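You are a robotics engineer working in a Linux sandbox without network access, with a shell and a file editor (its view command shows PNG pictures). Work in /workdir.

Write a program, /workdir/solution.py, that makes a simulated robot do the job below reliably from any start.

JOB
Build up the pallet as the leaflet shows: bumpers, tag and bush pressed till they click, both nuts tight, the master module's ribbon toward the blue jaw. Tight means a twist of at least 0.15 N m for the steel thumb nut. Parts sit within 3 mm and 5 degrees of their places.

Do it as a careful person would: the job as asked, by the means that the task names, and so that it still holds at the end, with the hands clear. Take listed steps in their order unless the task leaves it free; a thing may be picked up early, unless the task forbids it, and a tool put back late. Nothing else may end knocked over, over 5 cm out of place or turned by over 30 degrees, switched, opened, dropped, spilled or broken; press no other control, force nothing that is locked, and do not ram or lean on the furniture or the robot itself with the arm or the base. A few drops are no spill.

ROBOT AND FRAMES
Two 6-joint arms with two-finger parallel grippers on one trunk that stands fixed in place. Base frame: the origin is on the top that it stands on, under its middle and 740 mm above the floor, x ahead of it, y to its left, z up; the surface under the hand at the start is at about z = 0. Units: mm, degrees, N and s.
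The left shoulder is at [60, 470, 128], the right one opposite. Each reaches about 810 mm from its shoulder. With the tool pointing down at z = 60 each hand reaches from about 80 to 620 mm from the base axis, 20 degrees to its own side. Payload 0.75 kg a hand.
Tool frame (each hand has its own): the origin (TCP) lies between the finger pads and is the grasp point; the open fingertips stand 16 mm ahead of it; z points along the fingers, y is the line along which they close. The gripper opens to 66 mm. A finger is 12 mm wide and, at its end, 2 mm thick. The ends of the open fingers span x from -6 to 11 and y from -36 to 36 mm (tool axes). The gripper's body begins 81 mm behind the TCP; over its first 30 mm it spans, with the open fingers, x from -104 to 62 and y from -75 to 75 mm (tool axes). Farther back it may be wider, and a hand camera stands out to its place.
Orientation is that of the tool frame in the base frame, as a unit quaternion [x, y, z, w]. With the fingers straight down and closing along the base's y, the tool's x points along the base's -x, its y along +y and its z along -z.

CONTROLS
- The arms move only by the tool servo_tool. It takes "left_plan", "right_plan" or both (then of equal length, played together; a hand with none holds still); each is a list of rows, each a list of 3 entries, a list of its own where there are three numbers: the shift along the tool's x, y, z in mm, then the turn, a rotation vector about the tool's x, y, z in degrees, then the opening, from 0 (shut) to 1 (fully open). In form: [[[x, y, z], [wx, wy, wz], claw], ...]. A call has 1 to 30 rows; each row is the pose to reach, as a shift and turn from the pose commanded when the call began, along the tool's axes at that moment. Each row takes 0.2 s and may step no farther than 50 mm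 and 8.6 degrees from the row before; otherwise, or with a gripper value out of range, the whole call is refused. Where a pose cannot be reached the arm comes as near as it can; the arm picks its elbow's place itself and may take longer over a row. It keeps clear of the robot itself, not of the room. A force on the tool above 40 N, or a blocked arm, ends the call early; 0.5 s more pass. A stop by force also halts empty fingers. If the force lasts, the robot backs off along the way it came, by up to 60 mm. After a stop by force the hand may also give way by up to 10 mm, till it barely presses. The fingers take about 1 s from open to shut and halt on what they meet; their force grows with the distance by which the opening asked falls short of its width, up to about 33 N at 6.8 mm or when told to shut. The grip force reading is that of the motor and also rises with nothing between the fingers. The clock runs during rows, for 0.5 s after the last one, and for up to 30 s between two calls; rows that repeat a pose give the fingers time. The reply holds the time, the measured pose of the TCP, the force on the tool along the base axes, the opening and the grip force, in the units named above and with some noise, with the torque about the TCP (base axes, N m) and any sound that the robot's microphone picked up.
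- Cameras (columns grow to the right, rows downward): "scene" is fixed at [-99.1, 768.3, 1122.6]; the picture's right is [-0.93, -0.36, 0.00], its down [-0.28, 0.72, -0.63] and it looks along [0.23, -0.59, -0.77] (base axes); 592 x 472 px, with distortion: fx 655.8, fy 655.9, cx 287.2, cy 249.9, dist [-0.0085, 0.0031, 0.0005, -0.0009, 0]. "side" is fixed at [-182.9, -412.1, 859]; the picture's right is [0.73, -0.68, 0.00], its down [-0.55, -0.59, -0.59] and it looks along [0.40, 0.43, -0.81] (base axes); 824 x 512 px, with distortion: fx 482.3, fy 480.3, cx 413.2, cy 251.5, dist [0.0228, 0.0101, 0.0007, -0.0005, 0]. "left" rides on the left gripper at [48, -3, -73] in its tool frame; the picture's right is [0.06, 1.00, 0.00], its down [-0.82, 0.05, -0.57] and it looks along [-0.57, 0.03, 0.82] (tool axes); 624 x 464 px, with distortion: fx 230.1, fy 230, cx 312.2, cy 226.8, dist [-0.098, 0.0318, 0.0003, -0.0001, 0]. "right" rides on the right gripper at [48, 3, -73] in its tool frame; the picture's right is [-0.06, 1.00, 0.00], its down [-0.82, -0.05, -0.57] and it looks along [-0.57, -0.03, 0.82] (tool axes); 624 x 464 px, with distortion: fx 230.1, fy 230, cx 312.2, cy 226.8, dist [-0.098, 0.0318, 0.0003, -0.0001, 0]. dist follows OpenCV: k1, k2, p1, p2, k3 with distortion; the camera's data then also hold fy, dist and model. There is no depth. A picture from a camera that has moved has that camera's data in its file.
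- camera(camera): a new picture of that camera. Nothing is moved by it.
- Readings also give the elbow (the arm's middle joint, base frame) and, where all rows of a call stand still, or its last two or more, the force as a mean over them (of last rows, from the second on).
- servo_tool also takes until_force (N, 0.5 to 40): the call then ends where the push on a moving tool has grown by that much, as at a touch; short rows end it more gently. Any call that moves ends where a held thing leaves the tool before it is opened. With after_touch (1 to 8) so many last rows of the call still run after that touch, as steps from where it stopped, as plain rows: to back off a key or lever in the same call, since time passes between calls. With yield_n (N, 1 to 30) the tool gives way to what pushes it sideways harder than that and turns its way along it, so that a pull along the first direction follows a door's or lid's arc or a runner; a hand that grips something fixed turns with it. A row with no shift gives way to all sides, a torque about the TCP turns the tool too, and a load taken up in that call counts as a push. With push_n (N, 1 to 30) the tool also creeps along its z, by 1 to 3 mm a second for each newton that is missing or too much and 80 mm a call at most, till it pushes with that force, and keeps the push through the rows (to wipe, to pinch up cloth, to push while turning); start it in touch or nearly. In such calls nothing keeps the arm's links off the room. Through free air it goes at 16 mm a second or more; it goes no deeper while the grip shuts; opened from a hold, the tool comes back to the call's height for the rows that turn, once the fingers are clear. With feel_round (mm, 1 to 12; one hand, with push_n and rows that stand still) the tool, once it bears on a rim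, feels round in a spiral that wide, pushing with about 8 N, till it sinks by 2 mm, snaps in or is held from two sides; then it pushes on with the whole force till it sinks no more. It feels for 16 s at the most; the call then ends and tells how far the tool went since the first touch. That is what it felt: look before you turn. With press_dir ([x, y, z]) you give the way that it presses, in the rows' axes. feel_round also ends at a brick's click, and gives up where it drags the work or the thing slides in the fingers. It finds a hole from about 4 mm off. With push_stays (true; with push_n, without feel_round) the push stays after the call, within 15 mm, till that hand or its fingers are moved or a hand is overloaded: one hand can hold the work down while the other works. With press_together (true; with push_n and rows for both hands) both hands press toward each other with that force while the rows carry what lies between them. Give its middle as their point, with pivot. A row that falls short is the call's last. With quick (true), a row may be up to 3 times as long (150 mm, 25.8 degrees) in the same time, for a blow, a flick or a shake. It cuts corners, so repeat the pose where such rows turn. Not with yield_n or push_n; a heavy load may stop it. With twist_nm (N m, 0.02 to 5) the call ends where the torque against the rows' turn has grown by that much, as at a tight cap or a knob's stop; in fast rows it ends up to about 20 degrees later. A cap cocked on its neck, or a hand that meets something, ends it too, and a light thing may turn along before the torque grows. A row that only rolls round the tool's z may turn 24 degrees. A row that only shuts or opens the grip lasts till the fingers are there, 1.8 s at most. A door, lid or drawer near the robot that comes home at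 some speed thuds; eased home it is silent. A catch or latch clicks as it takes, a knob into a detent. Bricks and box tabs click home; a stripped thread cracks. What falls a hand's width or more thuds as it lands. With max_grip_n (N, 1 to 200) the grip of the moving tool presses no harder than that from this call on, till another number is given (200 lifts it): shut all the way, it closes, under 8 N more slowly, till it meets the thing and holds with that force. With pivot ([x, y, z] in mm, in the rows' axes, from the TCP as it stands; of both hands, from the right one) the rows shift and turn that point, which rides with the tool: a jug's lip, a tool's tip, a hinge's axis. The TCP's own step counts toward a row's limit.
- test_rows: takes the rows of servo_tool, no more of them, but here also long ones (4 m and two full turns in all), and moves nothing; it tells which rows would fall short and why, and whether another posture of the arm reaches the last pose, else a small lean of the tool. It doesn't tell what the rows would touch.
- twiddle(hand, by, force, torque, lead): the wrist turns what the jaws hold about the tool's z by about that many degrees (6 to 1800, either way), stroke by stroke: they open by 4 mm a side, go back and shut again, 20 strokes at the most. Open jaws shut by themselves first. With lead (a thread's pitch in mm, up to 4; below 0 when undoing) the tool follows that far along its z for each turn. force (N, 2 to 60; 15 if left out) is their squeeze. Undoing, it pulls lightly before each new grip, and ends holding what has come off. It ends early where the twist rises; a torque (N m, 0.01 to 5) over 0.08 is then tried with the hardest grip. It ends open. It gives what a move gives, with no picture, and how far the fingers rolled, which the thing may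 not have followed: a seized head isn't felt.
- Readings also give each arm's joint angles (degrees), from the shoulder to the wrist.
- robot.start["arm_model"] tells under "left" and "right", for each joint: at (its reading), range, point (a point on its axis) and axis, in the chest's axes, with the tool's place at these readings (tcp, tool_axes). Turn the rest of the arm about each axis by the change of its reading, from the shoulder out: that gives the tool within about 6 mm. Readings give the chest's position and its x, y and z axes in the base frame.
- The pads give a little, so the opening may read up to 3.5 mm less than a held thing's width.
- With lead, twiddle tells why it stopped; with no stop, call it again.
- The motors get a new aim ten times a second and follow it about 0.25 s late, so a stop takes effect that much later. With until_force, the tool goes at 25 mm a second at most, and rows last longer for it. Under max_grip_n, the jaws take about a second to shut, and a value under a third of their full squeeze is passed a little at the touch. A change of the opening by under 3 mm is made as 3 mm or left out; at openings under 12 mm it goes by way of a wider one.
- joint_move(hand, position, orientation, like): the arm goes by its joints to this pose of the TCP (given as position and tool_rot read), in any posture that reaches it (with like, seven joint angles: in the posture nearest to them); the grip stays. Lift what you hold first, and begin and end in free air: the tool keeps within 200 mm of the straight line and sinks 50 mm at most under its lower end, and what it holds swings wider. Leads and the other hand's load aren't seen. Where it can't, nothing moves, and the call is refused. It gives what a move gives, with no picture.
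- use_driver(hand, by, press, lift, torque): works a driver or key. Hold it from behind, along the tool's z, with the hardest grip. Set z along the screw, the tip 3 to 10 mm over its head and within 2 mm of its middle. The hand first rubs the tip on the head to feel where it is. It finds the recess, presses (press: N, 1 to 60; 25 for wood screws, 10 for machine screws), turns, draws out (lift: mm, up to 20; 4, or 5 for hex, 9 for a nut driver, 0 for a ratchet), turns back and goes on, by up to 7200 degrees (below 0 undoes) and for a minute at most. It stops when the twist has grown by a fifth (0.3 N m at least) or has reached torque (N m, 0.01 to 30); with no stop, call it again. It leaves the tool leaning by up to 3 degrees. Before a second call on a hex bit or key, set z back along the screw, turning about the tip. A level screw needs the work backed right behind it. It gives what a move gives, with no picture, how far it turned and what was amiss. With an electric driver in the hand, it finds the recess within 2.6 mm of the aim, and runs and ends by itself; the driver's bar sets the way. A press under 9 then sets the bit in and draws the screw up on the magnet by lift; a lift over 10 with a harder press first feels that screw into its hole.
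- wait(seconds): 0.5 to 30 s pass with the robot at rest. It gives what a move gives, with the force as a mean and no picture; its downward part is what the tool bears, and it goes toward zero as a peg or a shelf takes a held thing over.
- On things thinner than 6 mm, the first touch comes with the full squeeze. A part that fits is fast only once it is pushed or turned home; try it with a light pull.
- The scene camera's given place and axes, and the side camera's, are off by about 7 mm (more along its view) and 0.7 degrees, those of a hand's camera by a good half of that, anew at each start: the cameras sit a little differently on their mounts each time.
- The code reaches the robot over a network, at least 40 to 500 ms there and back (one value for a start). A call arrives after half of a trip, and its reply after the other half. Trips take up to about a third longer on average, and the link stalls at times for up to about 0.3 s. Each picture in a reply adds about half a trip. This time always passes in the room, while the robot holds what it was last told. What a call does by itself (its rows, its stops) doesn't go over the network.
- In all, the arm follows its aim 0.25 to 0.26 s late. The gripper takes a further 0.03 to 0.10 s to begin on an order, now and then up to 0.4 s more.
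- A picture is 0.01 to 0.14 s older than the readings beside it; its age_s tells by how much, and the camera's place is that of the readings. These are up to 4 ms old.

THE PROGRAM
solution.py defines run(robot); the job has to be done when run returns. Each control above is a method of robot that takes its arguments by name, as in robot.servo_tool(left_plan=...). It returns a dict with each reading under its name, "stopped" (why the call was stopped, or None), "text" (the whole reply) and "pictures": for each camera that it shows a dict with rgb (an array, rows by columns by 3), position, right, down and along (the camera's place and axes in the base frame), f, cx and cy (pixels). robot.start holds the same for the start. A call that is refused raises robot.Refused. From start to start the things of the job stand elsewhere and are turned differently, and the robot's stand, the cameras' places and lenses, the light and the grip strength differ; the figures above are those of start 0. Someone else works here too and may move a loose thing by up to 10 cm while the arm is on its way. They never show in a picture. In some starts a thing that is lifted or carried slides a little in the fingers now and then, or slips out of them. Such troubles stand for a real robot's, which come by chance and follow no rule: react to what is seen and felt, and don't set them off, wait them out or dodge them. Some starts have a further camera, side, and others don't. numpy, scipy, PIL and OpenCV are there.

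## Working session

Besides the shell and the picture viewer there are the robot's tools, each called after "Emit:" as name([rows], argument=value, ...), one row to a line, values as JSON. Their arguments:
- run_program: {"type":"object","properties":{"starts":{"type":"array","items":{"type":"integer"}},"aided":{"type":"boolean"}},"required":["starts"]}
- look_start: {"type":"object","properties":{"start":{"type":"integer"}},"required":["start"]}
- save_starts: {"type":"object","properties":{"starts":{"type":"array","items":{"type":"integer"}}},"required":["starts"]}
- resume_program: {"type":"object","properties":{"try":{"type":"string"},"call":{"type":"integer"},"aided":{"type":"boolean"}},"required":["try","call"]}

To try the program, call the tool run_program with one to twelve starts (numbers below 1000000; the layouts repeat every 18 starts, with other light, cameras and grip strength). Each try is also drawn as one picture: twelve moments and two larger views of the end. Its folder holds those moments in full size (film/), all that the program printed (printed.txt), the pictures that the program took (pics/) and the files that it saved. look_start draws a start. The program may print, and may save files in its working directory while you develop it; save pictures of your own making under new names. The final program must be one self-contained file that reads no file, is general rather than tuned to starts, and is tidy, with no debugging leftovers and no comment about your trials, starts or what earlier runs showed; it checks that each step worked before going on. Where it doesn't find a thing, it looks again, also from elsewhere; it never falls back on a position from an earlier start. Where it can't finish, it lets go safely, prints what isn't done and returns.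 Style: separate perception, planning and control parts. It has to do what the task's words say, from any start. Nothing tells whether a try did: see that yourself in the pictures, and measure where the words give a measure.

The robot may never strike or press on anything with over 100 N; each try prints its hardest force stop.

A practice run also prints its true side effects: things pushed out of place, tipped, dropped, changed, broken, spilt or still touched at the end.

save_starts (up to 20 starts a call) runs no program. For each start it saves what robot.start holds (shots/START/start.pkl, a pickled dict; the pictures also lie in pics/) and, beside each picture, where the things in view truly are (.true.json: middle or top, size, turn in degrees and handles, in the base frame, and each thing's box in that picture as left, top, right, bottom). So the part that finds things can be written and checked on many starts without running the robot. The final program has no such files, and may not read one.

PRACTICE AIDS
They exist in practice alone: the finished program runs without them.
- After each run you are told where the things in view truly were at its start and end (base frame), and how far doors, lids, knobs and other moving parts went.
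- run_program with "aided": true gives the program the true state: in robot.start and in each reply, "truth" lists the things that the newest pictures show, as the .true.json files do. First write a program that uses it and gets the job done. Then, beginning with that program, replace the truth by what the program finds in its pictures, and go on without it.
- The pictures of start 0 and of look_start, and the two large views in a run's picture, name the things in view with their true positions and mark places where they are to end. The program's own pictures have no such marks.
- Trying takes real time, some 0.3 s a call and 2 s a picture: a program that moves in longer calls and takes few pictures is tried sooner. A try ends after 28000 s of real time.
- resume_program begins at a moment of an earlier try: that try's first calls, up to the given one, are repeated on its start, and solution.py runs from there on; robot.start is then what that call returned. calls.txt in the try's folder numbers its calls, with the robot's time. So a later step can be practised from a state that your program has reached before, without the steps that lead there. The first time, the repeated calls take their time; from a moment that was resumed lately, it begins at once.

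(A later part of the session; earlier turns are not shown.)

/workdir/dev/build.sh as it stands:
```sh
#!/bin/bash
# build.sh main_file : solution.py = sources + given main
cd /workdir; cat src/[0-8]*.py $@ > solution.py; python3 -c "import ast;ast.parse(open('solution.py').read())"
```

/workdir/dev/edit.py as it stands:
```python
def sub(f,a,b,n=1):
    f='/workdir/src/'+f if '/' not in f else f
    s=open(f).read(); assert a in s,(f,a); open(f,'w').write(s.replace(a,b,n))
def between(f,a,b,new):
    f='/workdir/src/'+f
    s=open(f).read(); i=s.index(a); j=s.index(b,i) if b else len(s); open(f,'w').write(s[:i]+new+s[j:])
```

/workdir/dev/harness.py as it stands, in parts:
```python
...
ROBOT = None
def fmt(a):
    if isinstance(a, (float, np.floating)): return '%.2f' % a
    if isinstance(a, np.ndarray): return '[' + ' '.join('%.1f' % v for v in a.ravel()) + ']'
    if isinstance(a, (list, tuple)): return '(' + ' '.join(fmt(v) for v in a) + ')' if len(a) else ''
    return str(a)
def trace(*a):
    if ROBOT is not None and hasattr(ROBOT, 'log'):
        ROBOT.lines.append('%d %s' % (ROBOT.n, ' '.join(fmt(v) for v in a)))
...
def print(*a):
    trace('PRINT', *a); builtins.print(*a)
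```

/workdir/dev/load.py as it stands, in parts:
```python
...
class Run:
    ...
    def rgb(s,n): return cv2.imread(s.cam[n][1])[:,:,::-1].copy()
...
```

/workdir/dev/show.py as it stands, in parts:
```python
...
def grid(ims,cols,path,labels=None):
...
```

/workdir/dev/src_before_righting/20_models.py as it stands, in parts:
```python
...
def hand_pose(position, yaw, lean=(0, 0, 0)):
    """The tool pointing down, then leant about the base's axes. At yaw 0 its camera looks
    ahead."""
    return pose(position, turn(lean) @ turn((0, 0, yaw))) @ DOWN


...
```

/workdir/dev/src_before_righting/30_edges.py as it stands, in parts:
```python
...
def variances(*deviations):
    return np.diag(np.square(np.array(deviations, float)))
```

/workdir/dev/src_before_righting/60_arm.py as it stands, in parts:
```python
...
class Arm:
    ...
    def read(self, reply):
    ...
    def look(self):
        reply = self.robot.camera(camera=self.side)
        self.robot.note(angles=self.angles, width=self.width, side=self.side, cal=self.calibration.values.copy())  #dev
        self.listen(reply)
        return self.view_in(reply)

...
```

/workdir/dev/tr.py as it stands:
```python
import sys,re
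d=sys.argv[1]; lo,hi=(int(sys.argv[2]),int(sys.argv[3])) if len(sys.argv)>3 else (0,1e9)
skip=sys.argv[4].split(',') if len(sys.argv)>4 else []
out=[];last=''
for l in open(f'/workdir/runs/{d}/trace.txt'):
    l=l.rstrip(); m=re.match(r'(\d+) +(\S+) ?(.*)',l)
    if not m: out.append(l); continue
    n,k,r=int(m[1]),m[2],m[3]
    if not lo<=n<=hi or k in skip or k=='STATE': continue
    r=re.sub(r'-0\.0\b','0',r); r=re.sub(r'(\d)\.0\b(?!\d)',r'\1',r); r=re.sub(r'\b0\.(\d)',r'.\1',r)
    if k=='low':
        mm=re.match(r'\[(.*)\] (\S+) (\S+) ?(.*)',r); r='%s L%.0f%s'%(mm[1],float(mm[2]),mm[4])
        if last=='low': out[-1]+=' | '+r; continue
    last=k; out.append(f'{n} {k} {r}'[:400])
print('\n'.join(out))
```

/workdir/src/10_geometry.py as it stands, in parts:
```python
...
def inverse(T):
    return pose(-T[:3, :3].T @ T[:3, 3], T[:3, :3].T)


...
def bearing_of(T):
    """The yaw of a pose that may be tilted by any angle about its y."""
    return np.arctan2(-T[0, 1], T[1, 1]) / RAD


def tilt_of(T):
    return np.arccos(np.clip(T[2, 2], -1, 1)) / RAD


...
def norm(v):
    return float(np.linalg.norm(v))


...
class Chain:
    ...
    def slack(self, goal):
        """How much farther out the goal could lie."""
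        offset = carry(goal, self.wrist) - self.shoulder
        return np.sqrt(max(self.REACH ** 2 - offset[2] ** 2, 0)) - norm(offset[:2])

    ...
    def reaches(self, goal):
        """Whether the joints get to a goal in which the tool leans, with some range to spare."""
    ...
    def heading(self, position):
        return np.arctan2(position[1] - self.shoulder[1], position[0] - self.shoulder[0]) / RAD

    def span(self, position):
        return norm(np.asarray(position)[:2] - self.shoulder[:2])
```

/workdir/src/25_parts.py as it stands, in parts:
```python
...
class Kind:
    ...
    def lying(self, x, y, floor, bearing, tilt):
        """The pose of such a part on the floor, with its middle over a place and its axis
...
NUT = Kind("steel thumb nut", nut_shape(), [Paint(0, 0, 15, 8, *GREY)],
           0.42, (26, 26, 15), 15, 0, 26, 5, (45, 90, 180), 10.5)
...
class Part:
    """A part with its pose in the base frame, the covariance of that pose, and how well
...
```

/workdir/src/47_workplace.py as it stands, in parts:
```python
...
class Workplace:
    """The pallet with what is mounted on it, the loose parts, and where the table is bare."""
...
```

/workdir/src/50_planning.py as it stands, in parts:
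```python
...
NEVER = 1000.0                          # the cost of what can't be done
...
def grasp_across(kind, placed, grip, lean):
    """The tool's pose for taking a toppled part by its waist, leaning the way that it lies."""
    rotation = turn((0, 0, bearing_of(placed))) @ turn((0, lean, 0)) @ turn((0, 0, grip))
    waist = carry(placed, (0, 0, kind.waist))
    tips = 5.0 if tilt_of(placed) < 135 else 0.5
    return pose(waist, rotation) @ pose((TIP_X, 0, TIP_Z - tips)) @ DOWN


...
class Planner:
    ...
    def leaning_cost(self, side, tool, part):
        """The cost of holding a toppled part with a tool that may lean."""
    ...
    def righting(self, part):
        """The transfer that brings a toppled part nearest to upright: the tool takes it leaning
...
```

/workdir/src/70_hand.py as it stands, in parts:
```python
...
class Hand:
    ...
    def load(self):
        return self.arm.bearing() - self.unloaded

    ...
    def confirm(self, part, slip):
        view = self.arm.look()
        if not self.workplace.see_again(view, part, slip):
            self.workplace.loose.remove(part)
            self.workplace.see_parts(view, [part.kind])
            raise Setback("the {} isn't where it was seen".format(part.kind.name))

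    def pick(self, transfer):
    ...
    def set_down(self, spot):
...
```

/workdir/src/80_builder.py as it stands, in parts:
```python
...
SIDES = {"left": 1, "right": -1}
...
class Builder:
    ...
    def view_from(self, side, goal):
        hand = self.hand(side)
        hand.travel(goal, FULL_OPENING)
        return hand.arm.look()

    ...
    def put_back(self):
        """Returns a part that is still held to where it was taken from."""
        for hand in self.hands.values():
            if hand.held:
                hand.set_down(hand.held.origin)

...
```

Emit:
run_program(starts=[22,25,28,29], aided=true)

```text
start 22: the program ran to its end; ended at 135 s after 66 calls; force stops 0; side effects: none; picture: runs/028_start22/film.png
truly, at the start (base frame, mm): switch target middle [256.0, -320.0, 10.0], turned 8.0 degrees; spacer pillar middle [211.0, 241.0, 14.0], turned -102.0 degrees; spacer pillar middle [280.0, -483.0, 14.0], turned -82.0 degrees; nest plate middle [258.0, 159.0, 13.0], turned -102.0 degrees; nest insert middle [324.0, -325.0, 11.0], turned -82.0 degrees; jaw block middle [334.0, -394.0, 15.0], turned -82.0 degrees; master module middle [344.0, -460.0, 18.0], turned 98.0 degrees; lens sleeve middle [184.0, 114.0, 16.0], turned -102.0 degrees; corner bumper middle [148.0, 255.0, 11.0], turned -102.0 degrees; corner bumper middle [216.0, -492.0, 11.0], turned -82.0 degrees; corner bumper middle [135.0, 198.0, 11.0], turned -102.0 degrees; corner bumper middle [207.0, -435.0, 11.0], turned -82.0 degrees; steel thumb nut middle [198.0, 183.0, 12.0], turned -102.0 degrees; steel thumb nut middle [271.0, -423.0, 12.0], turned -82.0 degrees; data tag middle [122.0, 138.0, 11.0], turned -102.0 degrees; sleeve bush middle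 [198.0, -374.0, 11.0], turned -82.0 degrees
truly, at the end (base frame, mm): switch target middle [256.0, -320.0, 10.0], turned 8.0 degrees; spacer pillar middle [211.0, 241.0, 14.0], turned -102.0 degrees; spacer pillar middle [280.0, -483.0, 14.0], turned -82.0 degrees; nest plate middle [258.0, 159.0, 13.0], turned -102.0 degrees; nest insert middle [324.0, -325.0, 11.0], turned -82.0 degrees; jaw block middle [334.0, -394.0, 15.0], turned -82.0 degrees; master module middle [344.0, -460.0, 18.0], turned 98.0 degrees; lens sleeve middle [184.0, 114.0, 16.0], turned -102.0 degrees; corner bumper middle [148.0, 255.0, 11.0], turned -102.0 degrees; corner bumper middle [216.0, -492.0, 11.0], turned -82.0 degrees; corner bumper middle [135.0, 198.0, 11.0], turned -102.0 degrees; corner bumper middle [207.0, -435.0, 11.0], turned -82.0 degrees; steel thumb nut middle [198.0, 183.0, 12.0], turned -102.0 degrees; steel thumb nut middle [271.0, -425.0, 12.0], turned -81.0 degrees; data tag middle [122.0, 138.0, 11.0], turned -102.0 degrees; sleeve bush middle [198.0, -374.0, 11.0], turned -82.0 degrees
bearing 150 12.28 12.86 218.67
SETBACK the right arm fell short of its goal
Not done: corner bumper at (-66, -66), corner bumper at (-66, 66), corner bumper at (66, -66), corner bumper at (66, 66), switch target at (26, -58), data tag at (-26, -58), sleeve bush at (0, 58), spacer pillar at (-58, 0), spacer pillar at (58, 0), nest plate at (0, 0), steel thumb nut at (-58, 0), steel thumb nut at (58, 0), nest insert at (-11.75, 0), jaw block at (19.25, 0), master module at (-11.75, 0), lens sleeve at (0, 58)

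start 25: the program ran to its end; ended at 183 s after 90 calls; force stops 1, the hardest at 51 N; side effects: none; picture: runs/028_start25/film.png
truly, at the start (base frame, mm): switch target middle [243.0, -143.0, 10.0], turned -3.0 degrees; spacer pillar middle [311.0, 384.0, 14.0], turned -90.0 degrees; spacer pillar middle [235.0, -308.0, 14.0], turned -93.0 degrees; nest plate middle [374.0, 314.0, 13.0], turned -90.0 degrees; nest insert middle [309.0, -161.0, 11.0], turned -93.0 degrees; jaw block middle [306.0, -231.0, 15.0], turned -93.0 degrees; master module middle [303.0, -298.0, 18.0], turned 87.0 degrees; lens sleeve middle [311.0, 254.0, 16.0], turned -90.0 degrees; corner bumper middle [246.0, 384.0, 11.0], turned -90.0 degrees; corner bumper middle [170.0, -304.0, 11.0], turned -93.0 degrees; corner bumper middle [246.0, 326.0, 11.0], turned -90.0 degrees; corner bumper middle [173.0, -246.0, 11.0], turned -93.0 degrees; steel thumb nut middle [311.0, 324.0, 12.0], turned -90.0 degrees; steel thumb nut middle [238.0, -248.0, 12.0], turned -93.0 degrees; data tag middle [246.0, 264.0, 11.0], turned -90.0 degrees; sleeve bush middle [176.0, -184.0, 11.0], turned -93.0 degrees
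truly, at the end (base frame, mm): switch target middle [243.0, -143.0, 10.0], turned -3.0 degrees; spacer pillar middle [311.0, 384.0, 14.0], turned -90.0 degrees; spacer pillar middle [235.0, -308.0, 14.0], turned -93.0 degrees; nest plate middle [374.0, 314.0, 13.0], turned -90.0 degrees; nest insert middle [309.0, -161.0, 11.0], turned -93.0 degrees; jaw block middle [306.0, -231.0, 15.0], turned -93.0 degrees; master module middle [303.0, -298.0, 18.0], turned 87.0 degrees; lens sleeve middle [311.0, 254.0, 16.0], turned -90.0 degrees; corner bumper middle [246.0, 384.0, 11.0], turned -90.0 degrees; corner bumper middle [170.0, -304.0, 11.0], turned -93.0 degrees; corner bumper middle [246.0, 326.0, 11.0], turned -90.0 degrees; corner bumper middle [173.0, -246.0, 11.0], turned -93.0 degrees; steel thumb nut middle [311.0, 324.0, 12.0], turned -90.0 degrees; steel thumb nut middle [243.0, -251.0, 12.0], turned -95.0 degrees; data tag middle [246.0, 264.0, 11.0], turned -90.0 degrees; sleeve bush middle [176.0, -184.0, 11.0], turned -93.0 degrees
bearing 150 51.99 13.00 281.75
right want 45 150 [243.0, -251.0, 12.0] 0 -95.0
SETBACK the arm was stopped by a force
Not done: corner bumper at (-66, -66), corner bumper at (-66, 66), corner bumper at (66, -66), corner bumper at (66, 66), switch target at (26, -58), data tag at (-26, -58), sleeve bush at (0, 58), spacer pillar at (-58, 0), spacer pillar at (58, 0), nest plate at (0, 0), steel thumb nut at (-58, 0), steel thumb nut at (58, 0), nest insert at (-11.75, 0), jaw block at (19.25, 0), master module at (-11.75, 0), lens sleeve at (0, 58)

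start 28: the program ran to its end; ended at 117 s after 50 calls; force stops 0; side effects: none; picture: runs/028_start28/film.png
truly, at the start (base frame, mm): switch target middle [271.0, -140.0, 10.0], turned -11.0 degrees; spacer pillar middle [278.0, 423.0, 14.0], turned -97.0 degrees; spacer pillar middle [238.0, -302.0, 14.0], turned -101.0 degrees; nest plate middle [332.0, 346.0, 13.0], turned -97.0 degrees; nest insert middle [333.0, -168.0, 11.0], turned -101.0 degrees; jaw block middle [320.0, -237.0, 15.0], turned -101.0 degrees; master module middle [306.0, -302.0, 18.0], turned 79.0 degrees; lens sleeve middle [262.0, 294.0, 16.0], turned -97.0 degrees; corner bumper middle [214.0, 431.0, 11.0], turned -97.0 degrees; corner bumper middle [174.0, -289.0, 11.0], turned -101.0 degrees; corner bumper middle [207.0, 373.0, 11.0], turned -97.0 degrees; corner bumper middle [186.0, -232.0, 11.0], turned -101.0 degrees; steel thumb nut middle [271.0, 363.0, 12.0], turned -97.0 degrees; steel thumb nut middle [250.0, -243.0, 12.0], turned -101.0 degrees; data tag middle [199.0, 312.0, 11.0], turned -97.0 degrees; sleeve bush middle [198.0, -171.0, 11.0], turned -101.0 degrees
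truly, at the end (base frame, mm): switch target middle [270.0, -142.0, 10.0], turned -11.0 degrees; spacer pillar middle [278.0, 423.0, 14.0], turned -97.0 degrees; spacer pillar middle [237.0, -304.0, 14.0], turned -101.0 degrees; nest plate middle [332.0, 346.0, 13.0], turned -97.0 degrees; nest insert middle [333.0, -169.0, 11.0], turned -101.0 degrees; jaw block middle [319.0, -238.0, 15.0], turned -101.0 degrees; master module middle [305.0, -304.0, 18.0], turned 79.0 degrees; lens sleeve middle [262.0, 294.0, 16.0], turned -97.0 degrees; corner bumper middle [214.0, 431.0, 11.0], turned -97.0 degrees; corner bumper middle [173.0, -291.0, 11.0], turned -101.0 degrees; corner bumper middle [207.0, 373.0, 11.0], turned -97.0 degrees; corner bumper middle [185.0, -234.0, 11.0], turned -101.0 degrees; steel thumb nut middle [271.0, 363.0, 12.0], turned -97.0 degrees; steel thumb nut middle [252.0, -186.0, 12.0], turned -95.0 degrees; data tag middle [199.0, 312.0, 11.0], turned -97.0 degrees; sleeve bush middle [197.0, -173.0, 11.0], turned -101.0 degrees
bearing 150 50.09 19.82 301.44
SETBACK the fingers didn't close on the steel thumb nut
Not done: corner bumper at (-66, -66), corner bumper at (-66, 66), corner bumper at (66, -66), corner bumper at (66, 66), switch target at (26, -58), data tag at (-26, -58), sleeve bush at (0, 58), spacer pillar at (-58, 0), spacer pillar at (58, 0), nest plate at (0, 0), steel thumb nut at (-58, 0), steel thumb nut at (58, 0), nest insert at (-11.75, 0), jaw block at (19.25, 0), master module at (-11.75, 0), lens sleeve at (0, 58)

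start 29: the program ran to its end; ended at 133 s after 49 calls; force stops 0; side effects: none; picture: runs/028_start29/film.png
truly, at the start (base frame, mm): switch target middle [259.0, -93.0, 10.0], turned 17.0 degrees; spacer pillar middle [328.0, 468.0, 14.0], turned -95.0 degrees; spacer pillar middle [307.0, -251.0, 14.0], turned -73.0 degrees; nest plate middle [385.0, 393.0, 13.0], turned -95.0 degrees; nest insert middle [328.0, -88.0, 11.0], turned -73.0 degrees; jaw block middle [348.0, -155.0, 15.0], turned -73.0 degrees; master module middle [368.0, -219.0, 18.0], turned 107.0 degrees; lens sleeve middle [317.0, 338.0, 16.0], turned -95.0 degrees; corner bumper middle [263.0, 473.0, 11.0], turned -95.0 degrees; corner bumper middle [245.0, -270.0, 11.0], turned -73.0 degrees; corner bumper middle [258.0, 415.0, 11.0], turned -95.0 degrees; corner bumper middle [228.0, -214.0, 11.0], turned -73.0 degrees; steel thumb nut middle [323.0, 408.0, 12.0], turned -95.0 degrees; steel thumb nut middle [290.0, -193.0, 12.0], turned -73.0 degrees; data tag middle [253.0, 354.0, 11.0], turned -95.0 degrees; sleeve bush middle [210.0, -155.0, 11.0], turned -73.0 degrees
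truly, at the end (base frame, mm): switch target middle [259.0, -93.0, 10.0], turned 17.0 degrees; spacer pillar middle [328.0, 468.0, 14.0], turned -95.0 degrees; spacer pillar middle [307.0, -251.0, 14.0], turned -73.0 degrees; nest plate middle [385.0, 393.0, 13.0], turned -95.0 degrees; nest insert middle [328.0, -88.0, 11.0], turned -73.0 degrees; jaw block middle [348.0, -155.0, 15.0], turned -73.0 degrees; master module middle [368.0, -219.0, 18.0], turned 107.0 degrees; lens sleeve middle [317.0, 338.0, 16.0], turned -95.0 degrees; corner bumper middle [263.0, 473.0, 11.0], turned -95.0 degrees; corner bumper middle [245.0, -270.0, 11.0], turned -73.0 degrees; corner bumper middle [258.0, 415.0, 11.0], turned -95.0 degrees; corner bumper middle [228.0, -214.0, 11.0], turned -73.0 degrees; steel thumb nut middle [323.0, 408.0, 12.0], turned -95.0 degrees; steel thumb nut middle [291.0, -199.0, 12.0], turned -75.0 degrees; data tag middle [253.0, 354.0, 11.0], turned -95.0 degrees; sleeve bush middle [210.0, -155.0, 11.0], turned -73.0 degrees
bearing 180 50.24 16.24 357.29
SETBACK the steel thumb nut slipped out of the fingers
Not done: corner bumper at (-66, -66), corner bumper at (-66, 66), corner bumper at (66, -66), corner bumper at (66, 66), switch target at (26, -58), data tag at (-26, -58), sleeve bush at (0, 58), spacer pillar at (-58, 0), spacer pillar at (58, 0), nest plate at (0, 0), steel thumb nut at (-58, 0), steel thumb nut at (58, 0), nest insert at (-11.75, 0), jaw block at (19.25, 0), master module at (-11.75, 0), lens sleeve at (0, 58)
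```

```bash
cd /workdir; for s in 22 25 28 29; do echo == $s; python3 dev/tr.py 028_start$s 36 200 found,loose | cut -c1-330 | grep -v "Not done"; done
```

```text
== 22
39 again steel thumb nut .63 80 [-.1 -.1 2.8 -.4 .4 0]
39 PRINT bearing 150 12.28 12.86 218.67
44 low .6 .6 4 -.1 L0 | .2 0 1.2 -.2 L1 | -.7 -.1 -.6 .2 L0
47 closed 24.30 [.7 -.5 .5 -.3 -.1 -.2]
52 REPLY servo_tool {'right hand out of reach, approached as far as the arm can': "row 4 (row 4: the arm would meet the robot's body; short by 3 mm and 0 degrees)"}
52 PRINT SETBACK the right arm fell short of its goal
57 low .5 .1 25 .1 L0 | -.4 .3 21.8 .1 L-1 | .6 .2 19.2 0 L-0 | .2 -.4 16.6 -.1 L-0 | -.2 -.9 15.2 -.3 L9
== 25
39 again steel thumb nut .55 82 [-.1 .2 2.4 0 -.6 0]
39 PRINT bearing 150 51.99 13.00 281.75
44 low -.3 -.1 3.7 -.1 L0 | -.1 .3 .6 -.1 L1 | 0 .3 -1.1 -.1 L-0
47 closed 24.80 [.1 .1 1.3 .2 -.3 0]
52 low .2 .8 23.6 .2 L0 | -.2 .6 20.1 .2 L-1 | .3 -.4 18.1 -.3 L-0 | 0 -.7 16.1 -.2 L2 | .3 -.5 16.1 .1 L6
59 EXPECT 45 150 [4.5 0 0]
66 PRINT right want 45 150 (243.00 -251.00 12.00) 0 -95.00
71 low .1 .8 2 0 L0 | .1 .5 -.6 -.2 L-1
73 closed 24.70 [-.5 .1 .6 .1 .1 .3]
76 REPLY servo_tool {'stopped': 'stopped in row 4 (right hand): the force on the tool passed its limit at 51 N (the readings are from after the stop); the commanded pose is now the measured one'}
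76 PRINT SETBACK the arm was stopped by a force
81 low -.5 .8 22.6 .1 L0 | .2 -.5 20.1 -.2 L-2 | -.3 .2 16.6 -.1 L-1 | -.4 0 14.9 .4 L7
== 28
39 again steel thumb nut .01 82 [-5.1 8.5 -.3 0 0 0]
39 PRINT bearing 150 50.09 19.82 301.44
44 low -.1 1.4 3.5 .2 L0 | .3 .5 1.1 .1 L-0 | .3 -.2 -.2 0 L3
47 closed .00 [-.6 -.7 -.4 -.2 0 0]
48 PRINT SETBACK the fingers didn't close on the steel thumb nut
== 29
39 again steel thumb nut .62 81 [.2 -.5 2 -.5 0 0]
39 PRINT bearing 180 50.24 16.24 357.29
44 low -.7 .5 3.5 .2 L0 | .2 .1 .3 0 L-2
46 closed 24.30 [-.2 -.6 .3 -.2 0 .3]
48 REPLY servo_tool {'stopped': 'stopped in row 1 (right hand): the held thing left the tool; the commanded pose is now the measured one'}
48 PRINT SETBACK the steel thumb nut slipped out of the fingers
```

View /workdir/runs/028_start25/film.png

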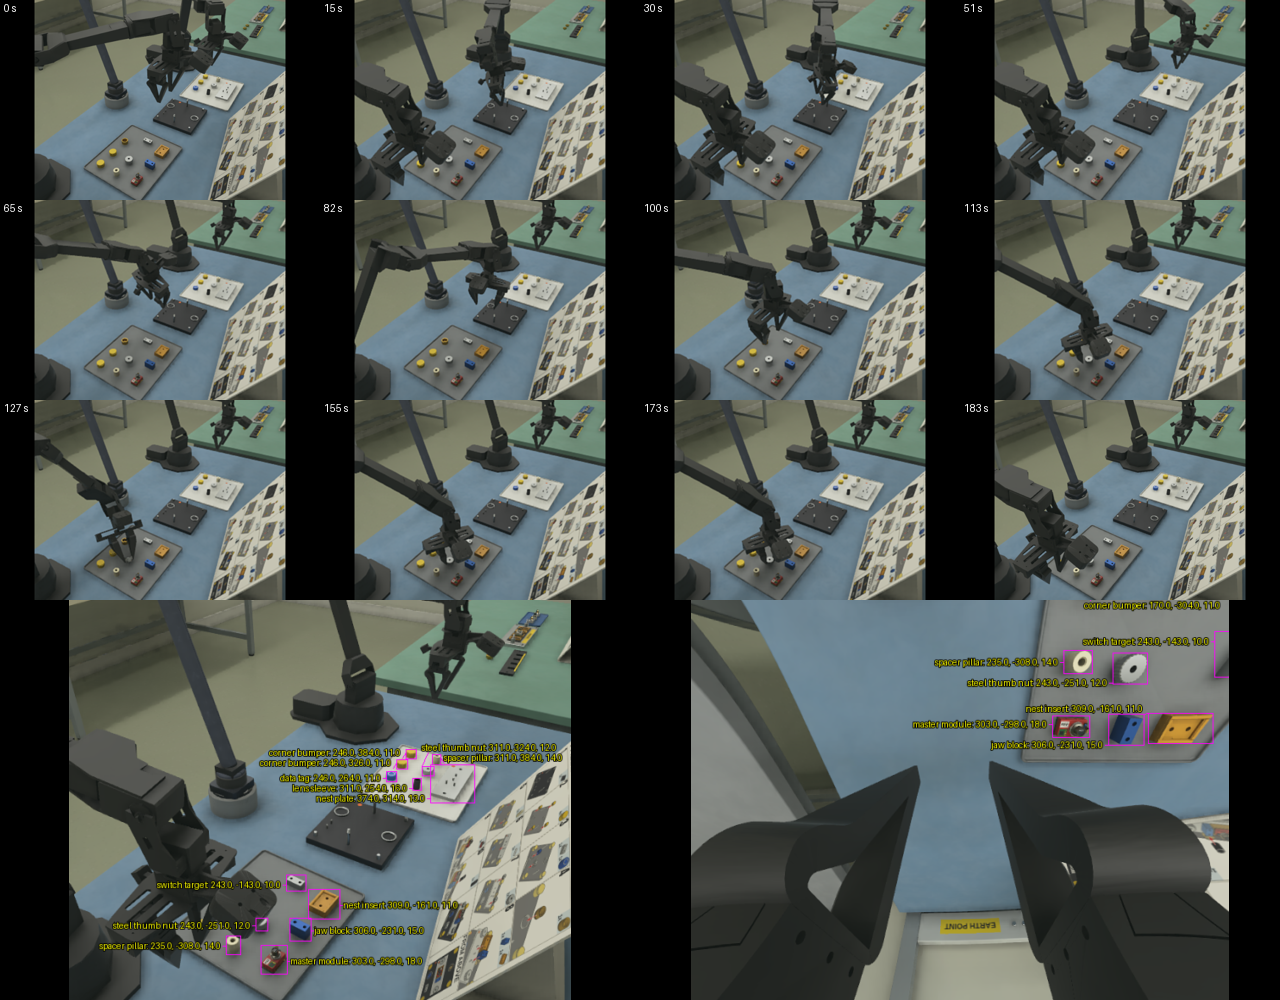

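```bash
cd /workdir; cat > /tmp/a.py <<'E'
exec(open('/workdir/dev/load.py').read())
for d,lo,hi in (('028_start25',47,79),('028_start22',47,54)):
  log=pickle.load(open(f'runs/{d}/log.pkl','rb'))
  for e in log:
    r=e['reply']
    if lo<=e['n']<=hi and e['call']!='camera': print(e['n'],[len(v) for k,v in e['args'].items() if 'plan' in k],r.get('right_position'),r.get('right_joint angles'),r.get('right_wrist_force'),r['right_gripper_width'])
E
python3 /tmp/a.py; cat > /tmp/b.py <<'E'
exec(open('/workdir/dev/load.py').read())
R=Run('028_start25'); print(list(R.cam))
grid([R.rgb(n) for n in R.cam if 45<n<80],3,'/tmp/a.png',[str(n) for n in R.cam if 45<n<80])
E
python3 /tmp/b.py
```

```text
47 [1] [238.7, -246.2, 21.9] [51.3, 1.0, 0.0, 132.1, 0.2, 46.1, 82.4] [0.1, 0.2, 4.7] 24.8
48 [4] [237.8, -246.9, 77.3] [51.4, -5.9, 0.0, 127.1, 0.2, 58.7, 82.5] [0.3, 0.7, -4.7] 24.8
49 [10] [228.8, -242.8, 77.4] [80.1, 3.2, 0.0, 128.6, -42.0, 71.7, 133.8] [-0.4, -4.4, 0.7] 24.8
50 [4] [229.2, -243.6, 47.1] [79.8, 7.4, 0.0, 130.6, -43.6, 66.6, 137.8] [-0.7, 1.3, 1.6] 24.8
52 [5] [228.3, -241.9, 28.9] [80.0, 10.5, 0.0, 131.1, -44.5, 63.9, 140.3] [0.4, 0.9, 2.8] 24.8
53 [1] [227.9, -242.1, 25.4] [80.0, 11.1, 0.0, 131.2, -44.7, 63.5, 140.9] [0.5, 0.1, 2.0] 24.8
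54 [1] [228.4, -243.0, 23.3] [79.9, 11.5, 0.0, 131.3, -44.9, 63.4, 141.7] [-0.8, 1.7, 2.5] 24.8
55 [1] [228.1, -243.3, 21.4] [79.9, 11.7, 0.0, 131.5, -45.0, 63.0, 141.9] [-0.1, 2.4, 4.7] 24.8
56 [1] [228.3, -243.2, 21.3] [80.0, 11.8, 0.0, 131.5, -45.2, 63.0, 141.9] [-1.7, -1.5, 8.9] 24.8
57 [1] [228.5, -243.0, 21.3] [80.0, 11.8, 0.0, 131.5, -45.3, 62.9, 141.9] [0.0, -0.3, 7.0] 24.8
58 [1] [228.6, -243.0, 21.4] [80.0, 11.8, 0.0, 131.5, -45.3, 63.0, 141.9] [0.3, -0.1, 0.9] 36.7
59 [5] [227.6, -244.1, 52.2] [80.1, 6.9, 0.0, 130.1, -43.0, 68.1, 136.7] [-0.1, -0.6, -4.1] 36.7
60 [3] [226.6, -244.4, 74.5] [80.3, 3.5, 0.0, 128.9, -41.7, 71.6, 133.4] [1.1, -0.8, -5.1] 36.7
61 [11] [237.3, -244.2, 144.7] [51.2, -12.3, 0.0, 119.7, 1.0, 70.8, 51.4] [-0.8, 0.6, -4.7] 65.8
63 [14] [269.3, -286.6, 111.2] [40.9, -10.8, 0.0, 125.1, 0.5, 65.0, -28.7] [-0.6, 1.3, 3.8] 65.8
65 [23] [206.2, -203.1, 110.7] [61.1, -6.4, 0.0, 120.5, 0.4, 64.5, 112.2] [-2.7, -5.0, -1.4] 65.8
67 [7] [242.7, -249.8, 82.2] [49.9, -6.7, 0.0, 127.0, 0.7, 58.9, 80.9] [-0.9, 1.0, 2.7] 41.8
69 [4] [243.6, -251.3, 41.8] [49.6, -2.0, 0.0, 130.9, 0.7, 50.3, 80.0] [-0.4, 2.5, 3.7] 41.8
71 [4] [243.9, -248.7, 25.8] [49.9, 0.7, 0.0, 131.6, 0.7, 46.9, 80.7] [0.5, -0.9, 4.0] 41.8
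72 [1] [244.0, -249.0, 23.2] [49.9, 1.0, 0.0, 131.8, 0.7, 46.4, 80.9] [0.3, 1.4, 4.0] 41.8
73 [1] [244.4, -249.6, 22.6] [49.7, 1.1, 0.0, 131.9, 0.7, 46.3, 80.8] [-0.6, 1.5, 8.5] 24.7
74 [4] [243.9, -250.8, 78.4] [49.8, -6.1, 0.0, 127.1, 0.5, 58.5, 81.1] [1.4, 0.6, -5.6] 24.7
75 [17] [225.4, -243.8, 76.9] [91.2, 30.1, 0.0, 125.1, -59.9, 100.4, 159.7] [0.3, -5.6, 1.3] 24.7
76 [4] [225.2, -242.9, 60.8] [91.0, 33.5, 0.0, 123.9, -59.2, 99.8, 160.2] [-1.5, 3.1, 7.3] 24.7
77 [2] [225.4, -242.2, 70.7] [91.0, 31.7, 0.0, 124.2, -59.5, 100.5, 159.1] [0.4, 5.3, -6.4] 24.7
78 [17] [242.8, -250.5, 81.4] [49.6, -7.4, 0.0, 127.9, 1.0, 57.6, 79.3] [-4.1, -3.9, -1.4] 24.7
79 [4] [242.9, -251.0, 43.6] [49.7, -1.8, 0.0, 130.2, 0.8, 51.6, 80.2] [1.2, 0.6, 2.8] 24.7
47 [1] [271.6, -425.1, 23.2] [10.9, -10.7, 0.0, 145.3, 1.7, 45.5, 40.6] [0.8, -0.2, 7.8] 24.3
48 [4] [269.9, -425.7, 79.0] [10.5, -19.4, 0.0, 139.9, 1.8, 59.7, 40.4] [0.2, -0.2, -6.1] 24.3
49 [10] [262.9, -424.6, 77.3] [52.5, -26.0, 0.0, 157.4, -52.3, 57.6, 116.6] [1.9, -0.5, 2.6] 24.3
50 [4] [263.1, -426.2, 47.1] [52.1, -18.6, 0.0, 160.5, -58.8, 51.2, 127.4] [-0.7, 2.1, 3.4] 24.3
52 [5] [263.7, -426.3, 35.3] [52.3, -14.8, 0.0, 161.5, -62.6, 49.2, 132.9] [1.4, 0.5, 3.5] 24.3
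53 [4] [260.2, -427.3, 73.3] [53.0, -25.4, 0.0, 158.2, -52.7, 57.6, 117.5] [0.7, -0.8, -5.9] 24.3
54 [10] [273.7, -426.8, 81.3] [10.7, -19.5, 0.0, 139.4, 0.9, 59.4, 40.7] [-5.8, -0.7, -2.0] 24.3
[3, 5, 7, 10, 13, 15, 17, 19, 22, 24, 26, 29, 31, 33, 35, 37, 39, 41, 43, 51, 62, 64, 66, 68, 70, 80]
```

View /tmp/a.png

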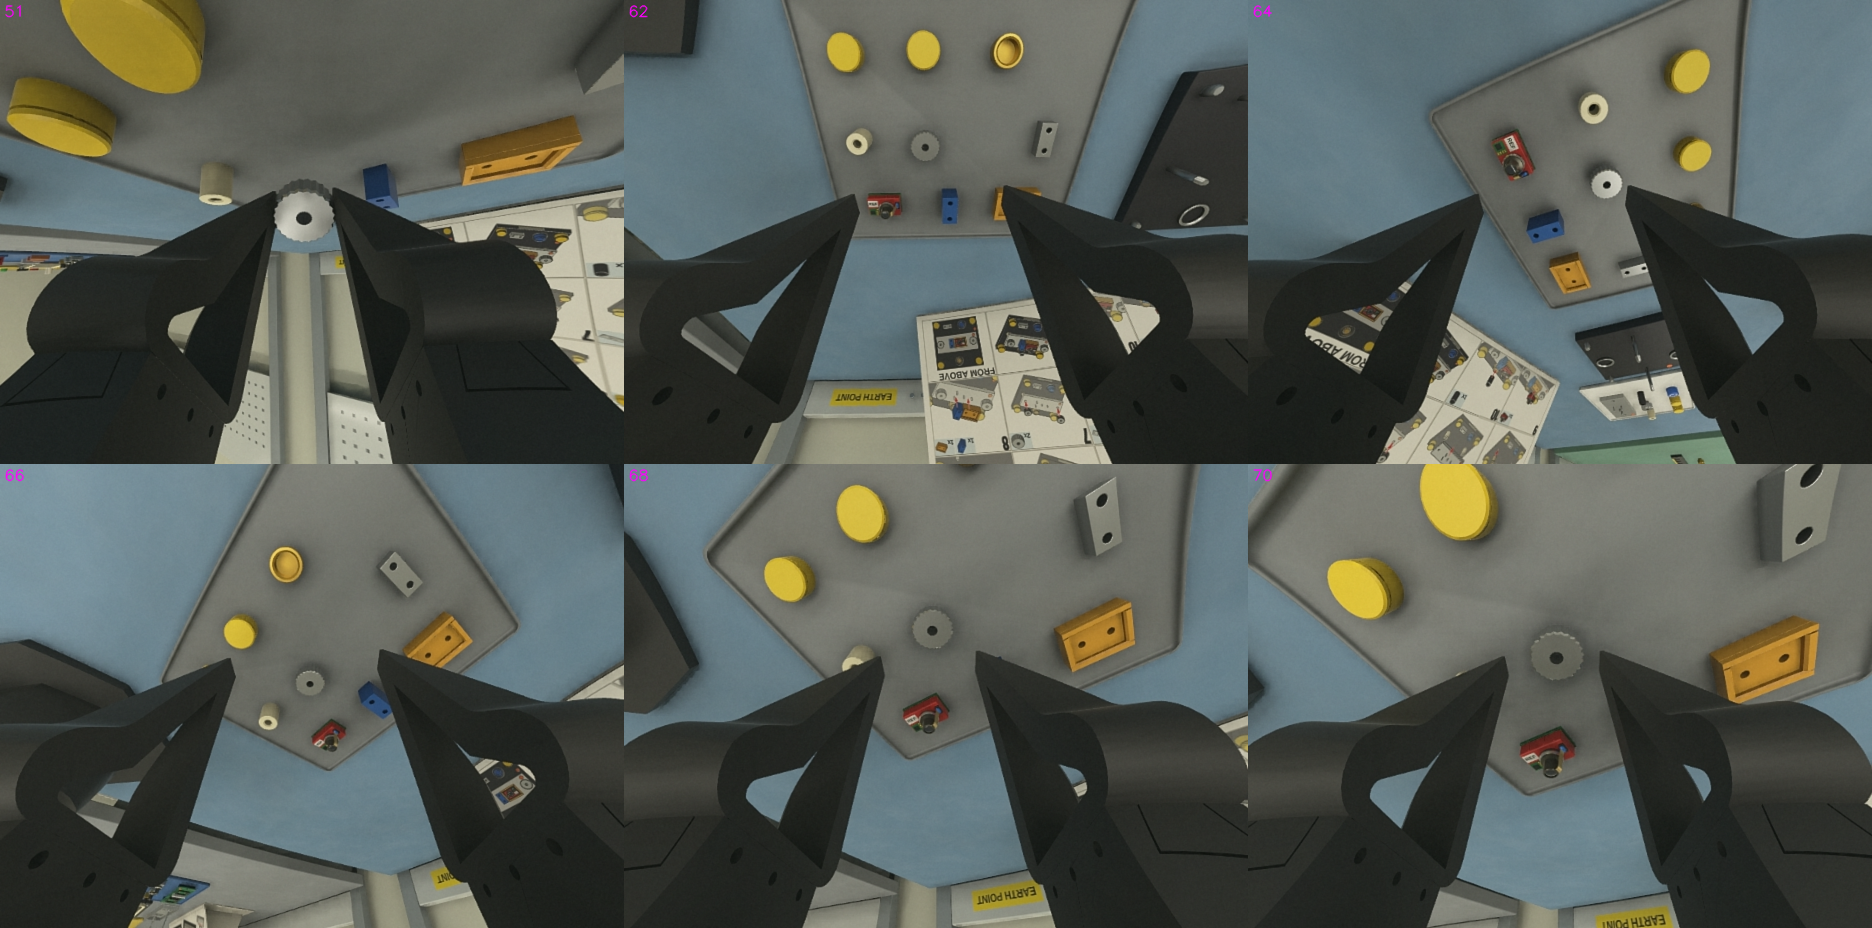

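```bash
cd /workdir; grep -H "left the tool" runs/*/trace.txt | cut -c1-60; echo; grep -H "slipped" runs/*/trace.txt | cut -c1-120; cat > /tmp/a.py <<'E'
import glob,re
for f in sorted(glob.glob('/workdir/runs/02[2-6]*/trace.txt')):
    cur='';last=None
    for l in open(f):
        if '=====' in l: cur=l.split('=====')[1][:32]; last=None
        m=re.match(r'(\d+) held \((.*)\) (\d+) \[(.*)\]',l)
        if m:
            t=[float(v) for v in m[4].split()]
            if abs(t[0])>2.6 or abs(t[2])>2.8 or abs(t[4])>5: print(f.split('/')[-2],m[1],cur,t,m[2])
E
python3 /tmp/a.py
```

```text
runs/019_start0/trace.txt:416 REPLY servo_tool {'stopped': '
runs/019_start0/trace.txt:539 REPLY servo_tool {'stopped': '
runs/019_start0/trace.txt:551 REPLY servo_tool {'stopped': '
runs/019_start1/trace.txt:768 REPLY servo_tool {'stopped': '
runs/019_start1/trace.txt:781 REPLY servo_tool {'stopped': '
runs/019_start1/trace.txt:791 REPLY servo_tool {'stopped': '
runs/019_start1/trace.txt:803 REPLY servo_tool {'stopped': '
runs/019_start1/trace.txt:818 REPLY servo_tool {'stopped': '
runs/019_start1/trace.txt:830 REPLY servo_tool {'stopped': '
runs/019_start2/trace.txt:492 REPLY servo_tool {'stopped': '
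runs/019_start2/trace.txt:504 REPLY servo_tool {'stopped': '
runs/019_start2/trace.txt:514 REPLY servo_tool {'stopped': '
runs/019_start2/trace.txt:544 REPLY servo_tool {'stopped': '
runs/019_start2/trace.txt:587 REPLY servo_tool {'stopped': '
runs/019_start2/trace.txt:621 REPLY servo_tool {'stopped': '
runs/019_start2/trace.txt:629 REPLY servo_tool {'stopped': '
runs/019_start2/trace.txt:725 REPLY servo_tool {'stopped': '
runs/019_start2/trace.txt:763 REPLY servo_tool {'stopped': '
runs/019_start2/trace.txt:963 REPLY servo_tool {'stopped': '
runs/024_start11/trace.txt:640 REPLY servo_tool {'stopped': 
runs/024_start12/trace.txt:392 REPLY servo_tool {'stopped': 
runs/024_start16/trace.txt:364 REPLY servo_tool {'stopped': 
runs/026_start20/trace.txt:519 REPLY servo_tool {'stopped': 
runs/026_start27/trace.txt:336 REPLY servo_tool {'stopped': 
runs/028_start29/trace.txt:48 REPLY servo_tool {'stopped': '

runs/019_start0/trace.txt:416 PRINT Trying again: the steel thumb nut slipped out of the fingers
runs/024_start12/trace.txt:392 PRINT Trying again: the steel thumb nut slipped out of the fingers
runs/024_start16/trace.txt:364 PRINT Trying again: the nest plate slipped out of the fingers
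runs/026_start20/trace.txt:519 PRINT Trying again: the steel thumb nut slipped out of the fingers
runs/026_start27/trace.txt:336 PRINT Trying again: the nest plate slipped out of the fingers
runs/028_start29/trace.txt:48 PRINT SETBACK the steel thumb nut slipped out of the fingers
022_start10 85  right corner bumper at (66, 66) [-1.5, -0.0, 3.1, -0.6, 0.4, -0.0] 0.84 0.83
022_start4 330  left spacer pillar at (-58, 0)  [-0.3, 0.1, 2.9, 0.3, -0.7, 0.0] 0.69 0.69
022_start4 702  left (relay [150.0 -64.0]) [179 [-0.7, -0.1, 3.2, -0.5, 1.2, 0.0] 0.65 0.65
022_start7 344  left spacer pillar at (-58, 0)  [-1.2, 0.1, 4.7, -1.3, -0.3, 0.0] 0.77 0.77
022_start7 409  left steel thumb nut at (-58, 0 [0.3, 0.3, 1.9, -0.2, -5.9, 0.0] 0.43 0.46
022_start7 659  right jaw block at (19.25, 0) [ [-0.0, -0.1, -6.3, -0.7, 1.2, -0.5] 0.82 0.85
022_start8 76  right corner bumper at (66, 66) [0.2, -0.1, 2.9, -0.1, 0.5, 0.0] 0.87 0.87
022_start8 393  left steel thumb nut at (-58, 0 [-0.9, -0.1, 3.5, -0.7, 1.1, 0.0] 0.58 0.57
022_start8 485  right steel thumb nut at (58, 0 [-0.8, -0.3, 3.1, 0.1, 1.8, 0.0] 0.51 0.52
022_start9 48  left corner bumper at (-66, 66) [-0.9, 0.1, 3.0, 0.2, -0.0, 0.0] 0.85 0.86
022_start9 317  left spacer pillar at (-58, 0)  [0.1, -0.0, 3.0, -0.3, -0.9, -0.0] 0.78 0.78
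022_start9 399  right steel thumb nut at (58, 0 [-0.9, 0.3, 3.1, 0.9, 0.2, 0.0] 0.53 0.52
022_start9 589  right nest insert at (-11.75, 0 [0.1, 0.0, -3.4, 0.3, 0.2, -0.0] 0.81 0.81
024_start11 159  left corner bumper at (-66, 66) [-2.9, -0.0, 1.6, -0.3, 0.9, 0.0] 0.82 0.82
024_start11 188  right switch target at (26, -58 [-2.7, -0.0, 2.1, 0.3, -0.4, 0.2] 0.88 0.88
024_start11 546  right steel thumb nut at (58, 0 [-0.2, -0.1, 3.3, -0.1, 0.9, -0.0] 0.42 0.43
024_start12 404  left steel thumb nut at (-58, 0 [-1.1, -0.0, 2.9, -0.1, 0.4, -0.0] 0.51 0.53
024_start14 139  right (relay [158.0 48.0]) [119 [-1.1, -0.1, 3.2, -0.4, -0.1, -0.0] 0.82 0.79
024_start14 270  left sleeve bush at (0, 58) [15 [1.7, 0.1, 3.6, 0.2, -1.3, 0.0] 0.83 0.82
024_start14 336  left sleeve bush at (0, 58) [33 [1.8, -0.0, 1.4, -0.8, -10.9, -0.1] 0.78 0.54
024_start14 339  left sleeve bush at (0, 58) [33 [0.2, -0.2, 3.2, -0.7, -7.1, -0.1] 0.70 0.71
024_start14 390  left sleeve bush at (0, 58) [33 [1.5, -0.1, 2.1, -0.4, -10.5, -0.0] 0.75 0.77
024_start14 532  left steel thumb nut at (-58, 0 [0.9, -0.1, 3.1, -0.6, 1.2, 0.0] 0.56 0.55
024_start15 100  left (relay [150.0 -64.0]) [137 [0.2, 0.1, 3.0, -0.5, -0.4, -0.0] 0.77 0.73
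024_start16 330  right spacer pillar at (58, 0)  [0.8, -0.0, 4.3, -0.1, -0.7, 0.0] 0.64 0.63
024_start16 552  right steel thumb nut at (58, 0 [-0.4, -0.1, 3.5, -0.6, 1.9, -0.0] 0.40 0.40
024_start16 737  left lens sleeve at (0, 58) [16 [-0.8, 0.0, 3.0, 0.0, 1.1, -0.0] 0.71 0.74
024_start17 326  left spacer pillar at (-58, 0)  [-0.8, 0.1, 3.1, 0.3, -0.4, -0.0] 0.74 0.75
024_start24 154  left corner bumper at (-66, -66 [-0.6, 0.0, 3.6, -0.0, -1.6, 0.0] 0.75 0.75
024_start24 240  right (relay [158.0 64.0]) [208 [-2.4, -0.1, 3.3, -0.1, 2.8, -0.0] 0.78 0.79
024_start24 410  left nest plate at (0, 0) [338. [-0.4, -0.0, -3.1, 0.0, -0.3, -0.0] 0.88 0.88
024_start24 699  left jaw block at (19.25, 0) [1 [-0.5, -0.0, 2.9, -0.7, 0.5, 0.0] 0.76 0.76
024_start24 749  left master module at (-11.75,  [0.7, 0.1, 4.2, 0.6, 0.4, 0.0] 0.64 0.64
024_start24 894  left lens sleeve at (0, 58) [27 [-0.2, 0.1, 3.2, -0.0, 0.4, 0.0] 0.67 0.46
025_start14 284  left sleeve bush at (0, 58) [15 [0.3, 0.1, 1.8, -0.5, 5.6, -0.0] 0.80 0.80
025_start14 294  left sleeve bush at (0, 58) [15 [-0.6, -0.1, 3.5, -0.8, 0.1, 0.0] 0.73 0.74
025_start14 326  left sleeve bush at (0, 58) [15 [0.6, 0.0, 4.3, -0.6, 0.8, 0.0] 0.81 0.80
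025_start14 340  left sleeve bush at (0, 58) [15 [0.8, 0.2, 5.5, 0.5, 2.6, -0.0] 0.70 0.69
025_start14 353  left sleeve bush at (0, 58) [15 [1.0, 0.2, 6.6, 0.5, 0.5, -0.0] 0.78 0.78
025_start14 381  left sleeve bush at (0, 58) [15 [1.1, 0.1, 7.2, 1.3, 2.2, -0.0] 0.59 0.58
026_start19 184  right switch target at (26, -58 [-0.8, -0.0, -0.8, 0.2, -6.5, -0.3] 0.91 0.91
026_start19 671  left jaw block at (19.25, 0) [1 [-1.3, -0.0, -7.4, -0.4, 0.2, -0.3] 0.55 0.83
```

```bash
cd /workdir; python3 - <<'E'
exec(open('dev/edit.py').read())
between('10_geometry.py','''        return bool((angles > self.limits[:, 0] + 8)''','''    def heading(''','''        return bool((np.abs(angles - self.limits.mean(1)) < np.ptp(self.limits, axis=1) / 2 - 8).all()
                    and angles[2] < 150 and abs(angles[3]) < 70 and angles[4] > 30
                    and self.slack(goal) > 10)

''')
E
cat > dev/exp_topple.py <<'E'

def experiment(b):
    w=b.workplace
    real_confirm=Hand.confirm
    Hand.confirm=lambda self,part,slip: self.arm.look() if part.toppled else real_confirm(self,part,slip)
    Workplace.see_held=lambda self,view,held: True
    def truth_near(kind,p):
        return min([t for t in ROBOT.truth if t['name']==kind.name],key=lambda t:norm(np.array(t['centre'][:2])-p[:2]))
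    kind=NUT
    for attempt in range(3):
      try:
        b.put_back()
        nuts=[p for p in w.loose if p.kind is NUT and not p.toppled]
        def cost(nut,side,bearing):
            c=0; chain=b.hands[side].arm.chain
            for lean,tilt in ((-35,0),(45,80),(-35,90)):
                part=Part(kind,kind.lying(*nut.position,bearing,tilt),None,1); tool=grasp_across(kind,part.pose,180,lean)
                c+=b.planner.leaning_cost(side,tool,nut)
                if c>=NEVER or not chain.reaches(tool): return NEVER
            return c
        costs={(nut,side,a):cost(nut,side,a) for nut in nuts for side in SIDES for a in range(0,360,15)}; nut,side,bearing=min(costs,key=costs.get)
        hand=b.hand(side); x,y,_=nut.position; chain=hand.arm.chain
        print('bearing',side,bearing,fmt(chain.heading(nut.position)),fmt(min(costs.values())),fmt(chain.span(nut.position)))
        if min(costs.values())>=NEVER: return
        v=b.view_from(side,hand_pose((x,y,80),0)); hand.confirm(nut,4); x,y,z=nut.position
        gauge=np.array(truth_near(kind,nut.position)['centre'])-nut.position-(0,0,kind.height/2); gauge[2]=0
        part=nut; part.pose=kind.lying(x,y,z,bearing,0)
        def views(tilt,bearing):
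            trace('EXPECT',tilt,bearing,gauge)
            for dx,dy,zz,yaw in ((0,0,140,0),(30,-40,110,70),(-30,40,110,-50)):
                b.view_from(side,hand_pose((x+dx,y+dy,zz),yaw))
            t=truth_near(kind,np.array([x,y])); print(side,'want',tilt,fmt(bearing),t['centre'],t['tilt'],t['yaw'])
            c=np.array(t['centre'])-gauge
            p=Part(kind,kind.lying(*c[:2],z,bearing,min((0,45,90,180),key=lambda a:abs(a-t['tilt']))),variances(1,1,1,1,1,1),1); w.loose.append(p); return p
        class T(Transfer):
            grasp=property(lambda s: grasp_across(s.part.kind,s.source,s.grip,s.lean))
        for tilt,rest in ((80,90),(170,180)):
            if abs(tilt_of(part.pose)-(rest-90))>10: break
            t=T(0,side,part,180,0,lean=-35); hand.pick(t); hand.held.meant=inverse(t.grasp)@t.source; hand.held.pose=inverse(hand.arm.tool)@t.source
            hand.set_down(kind.lying(x,y,z,bearing,tilt))
            part=views(rest,bearing)
        for k in range(4):
            if not part.toppled: break
            b.planner.LEANS=Planner.LEANS if tilt_of(part.pose)>100 or ROBOT.start['left_position'][0]%2<0.6 else ((180,0,32),)
            t=b.planner.righting(part)
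            if t is None: print('no righting'); break
            print('righting',t.side,t.grip,t.lean,fmt(t.cost),fmt(tilt_of(t.spot)))
            side=t.side; hand=b.hand(t.side); hand.pick(t); hand.set_down(t.spot); x,y=t.spot[:2,3]
            part=views(tilt_of(t.spot),bearing_of(t.spot))
        break
      except Setback as e: print('SETBACK',e)
    b.done={s for st in b.stages for s in st}
Builder.build=experiment
E
dev/build.sh dev/harness.py dev/exp_topple.py
```

```text
(no output)
```

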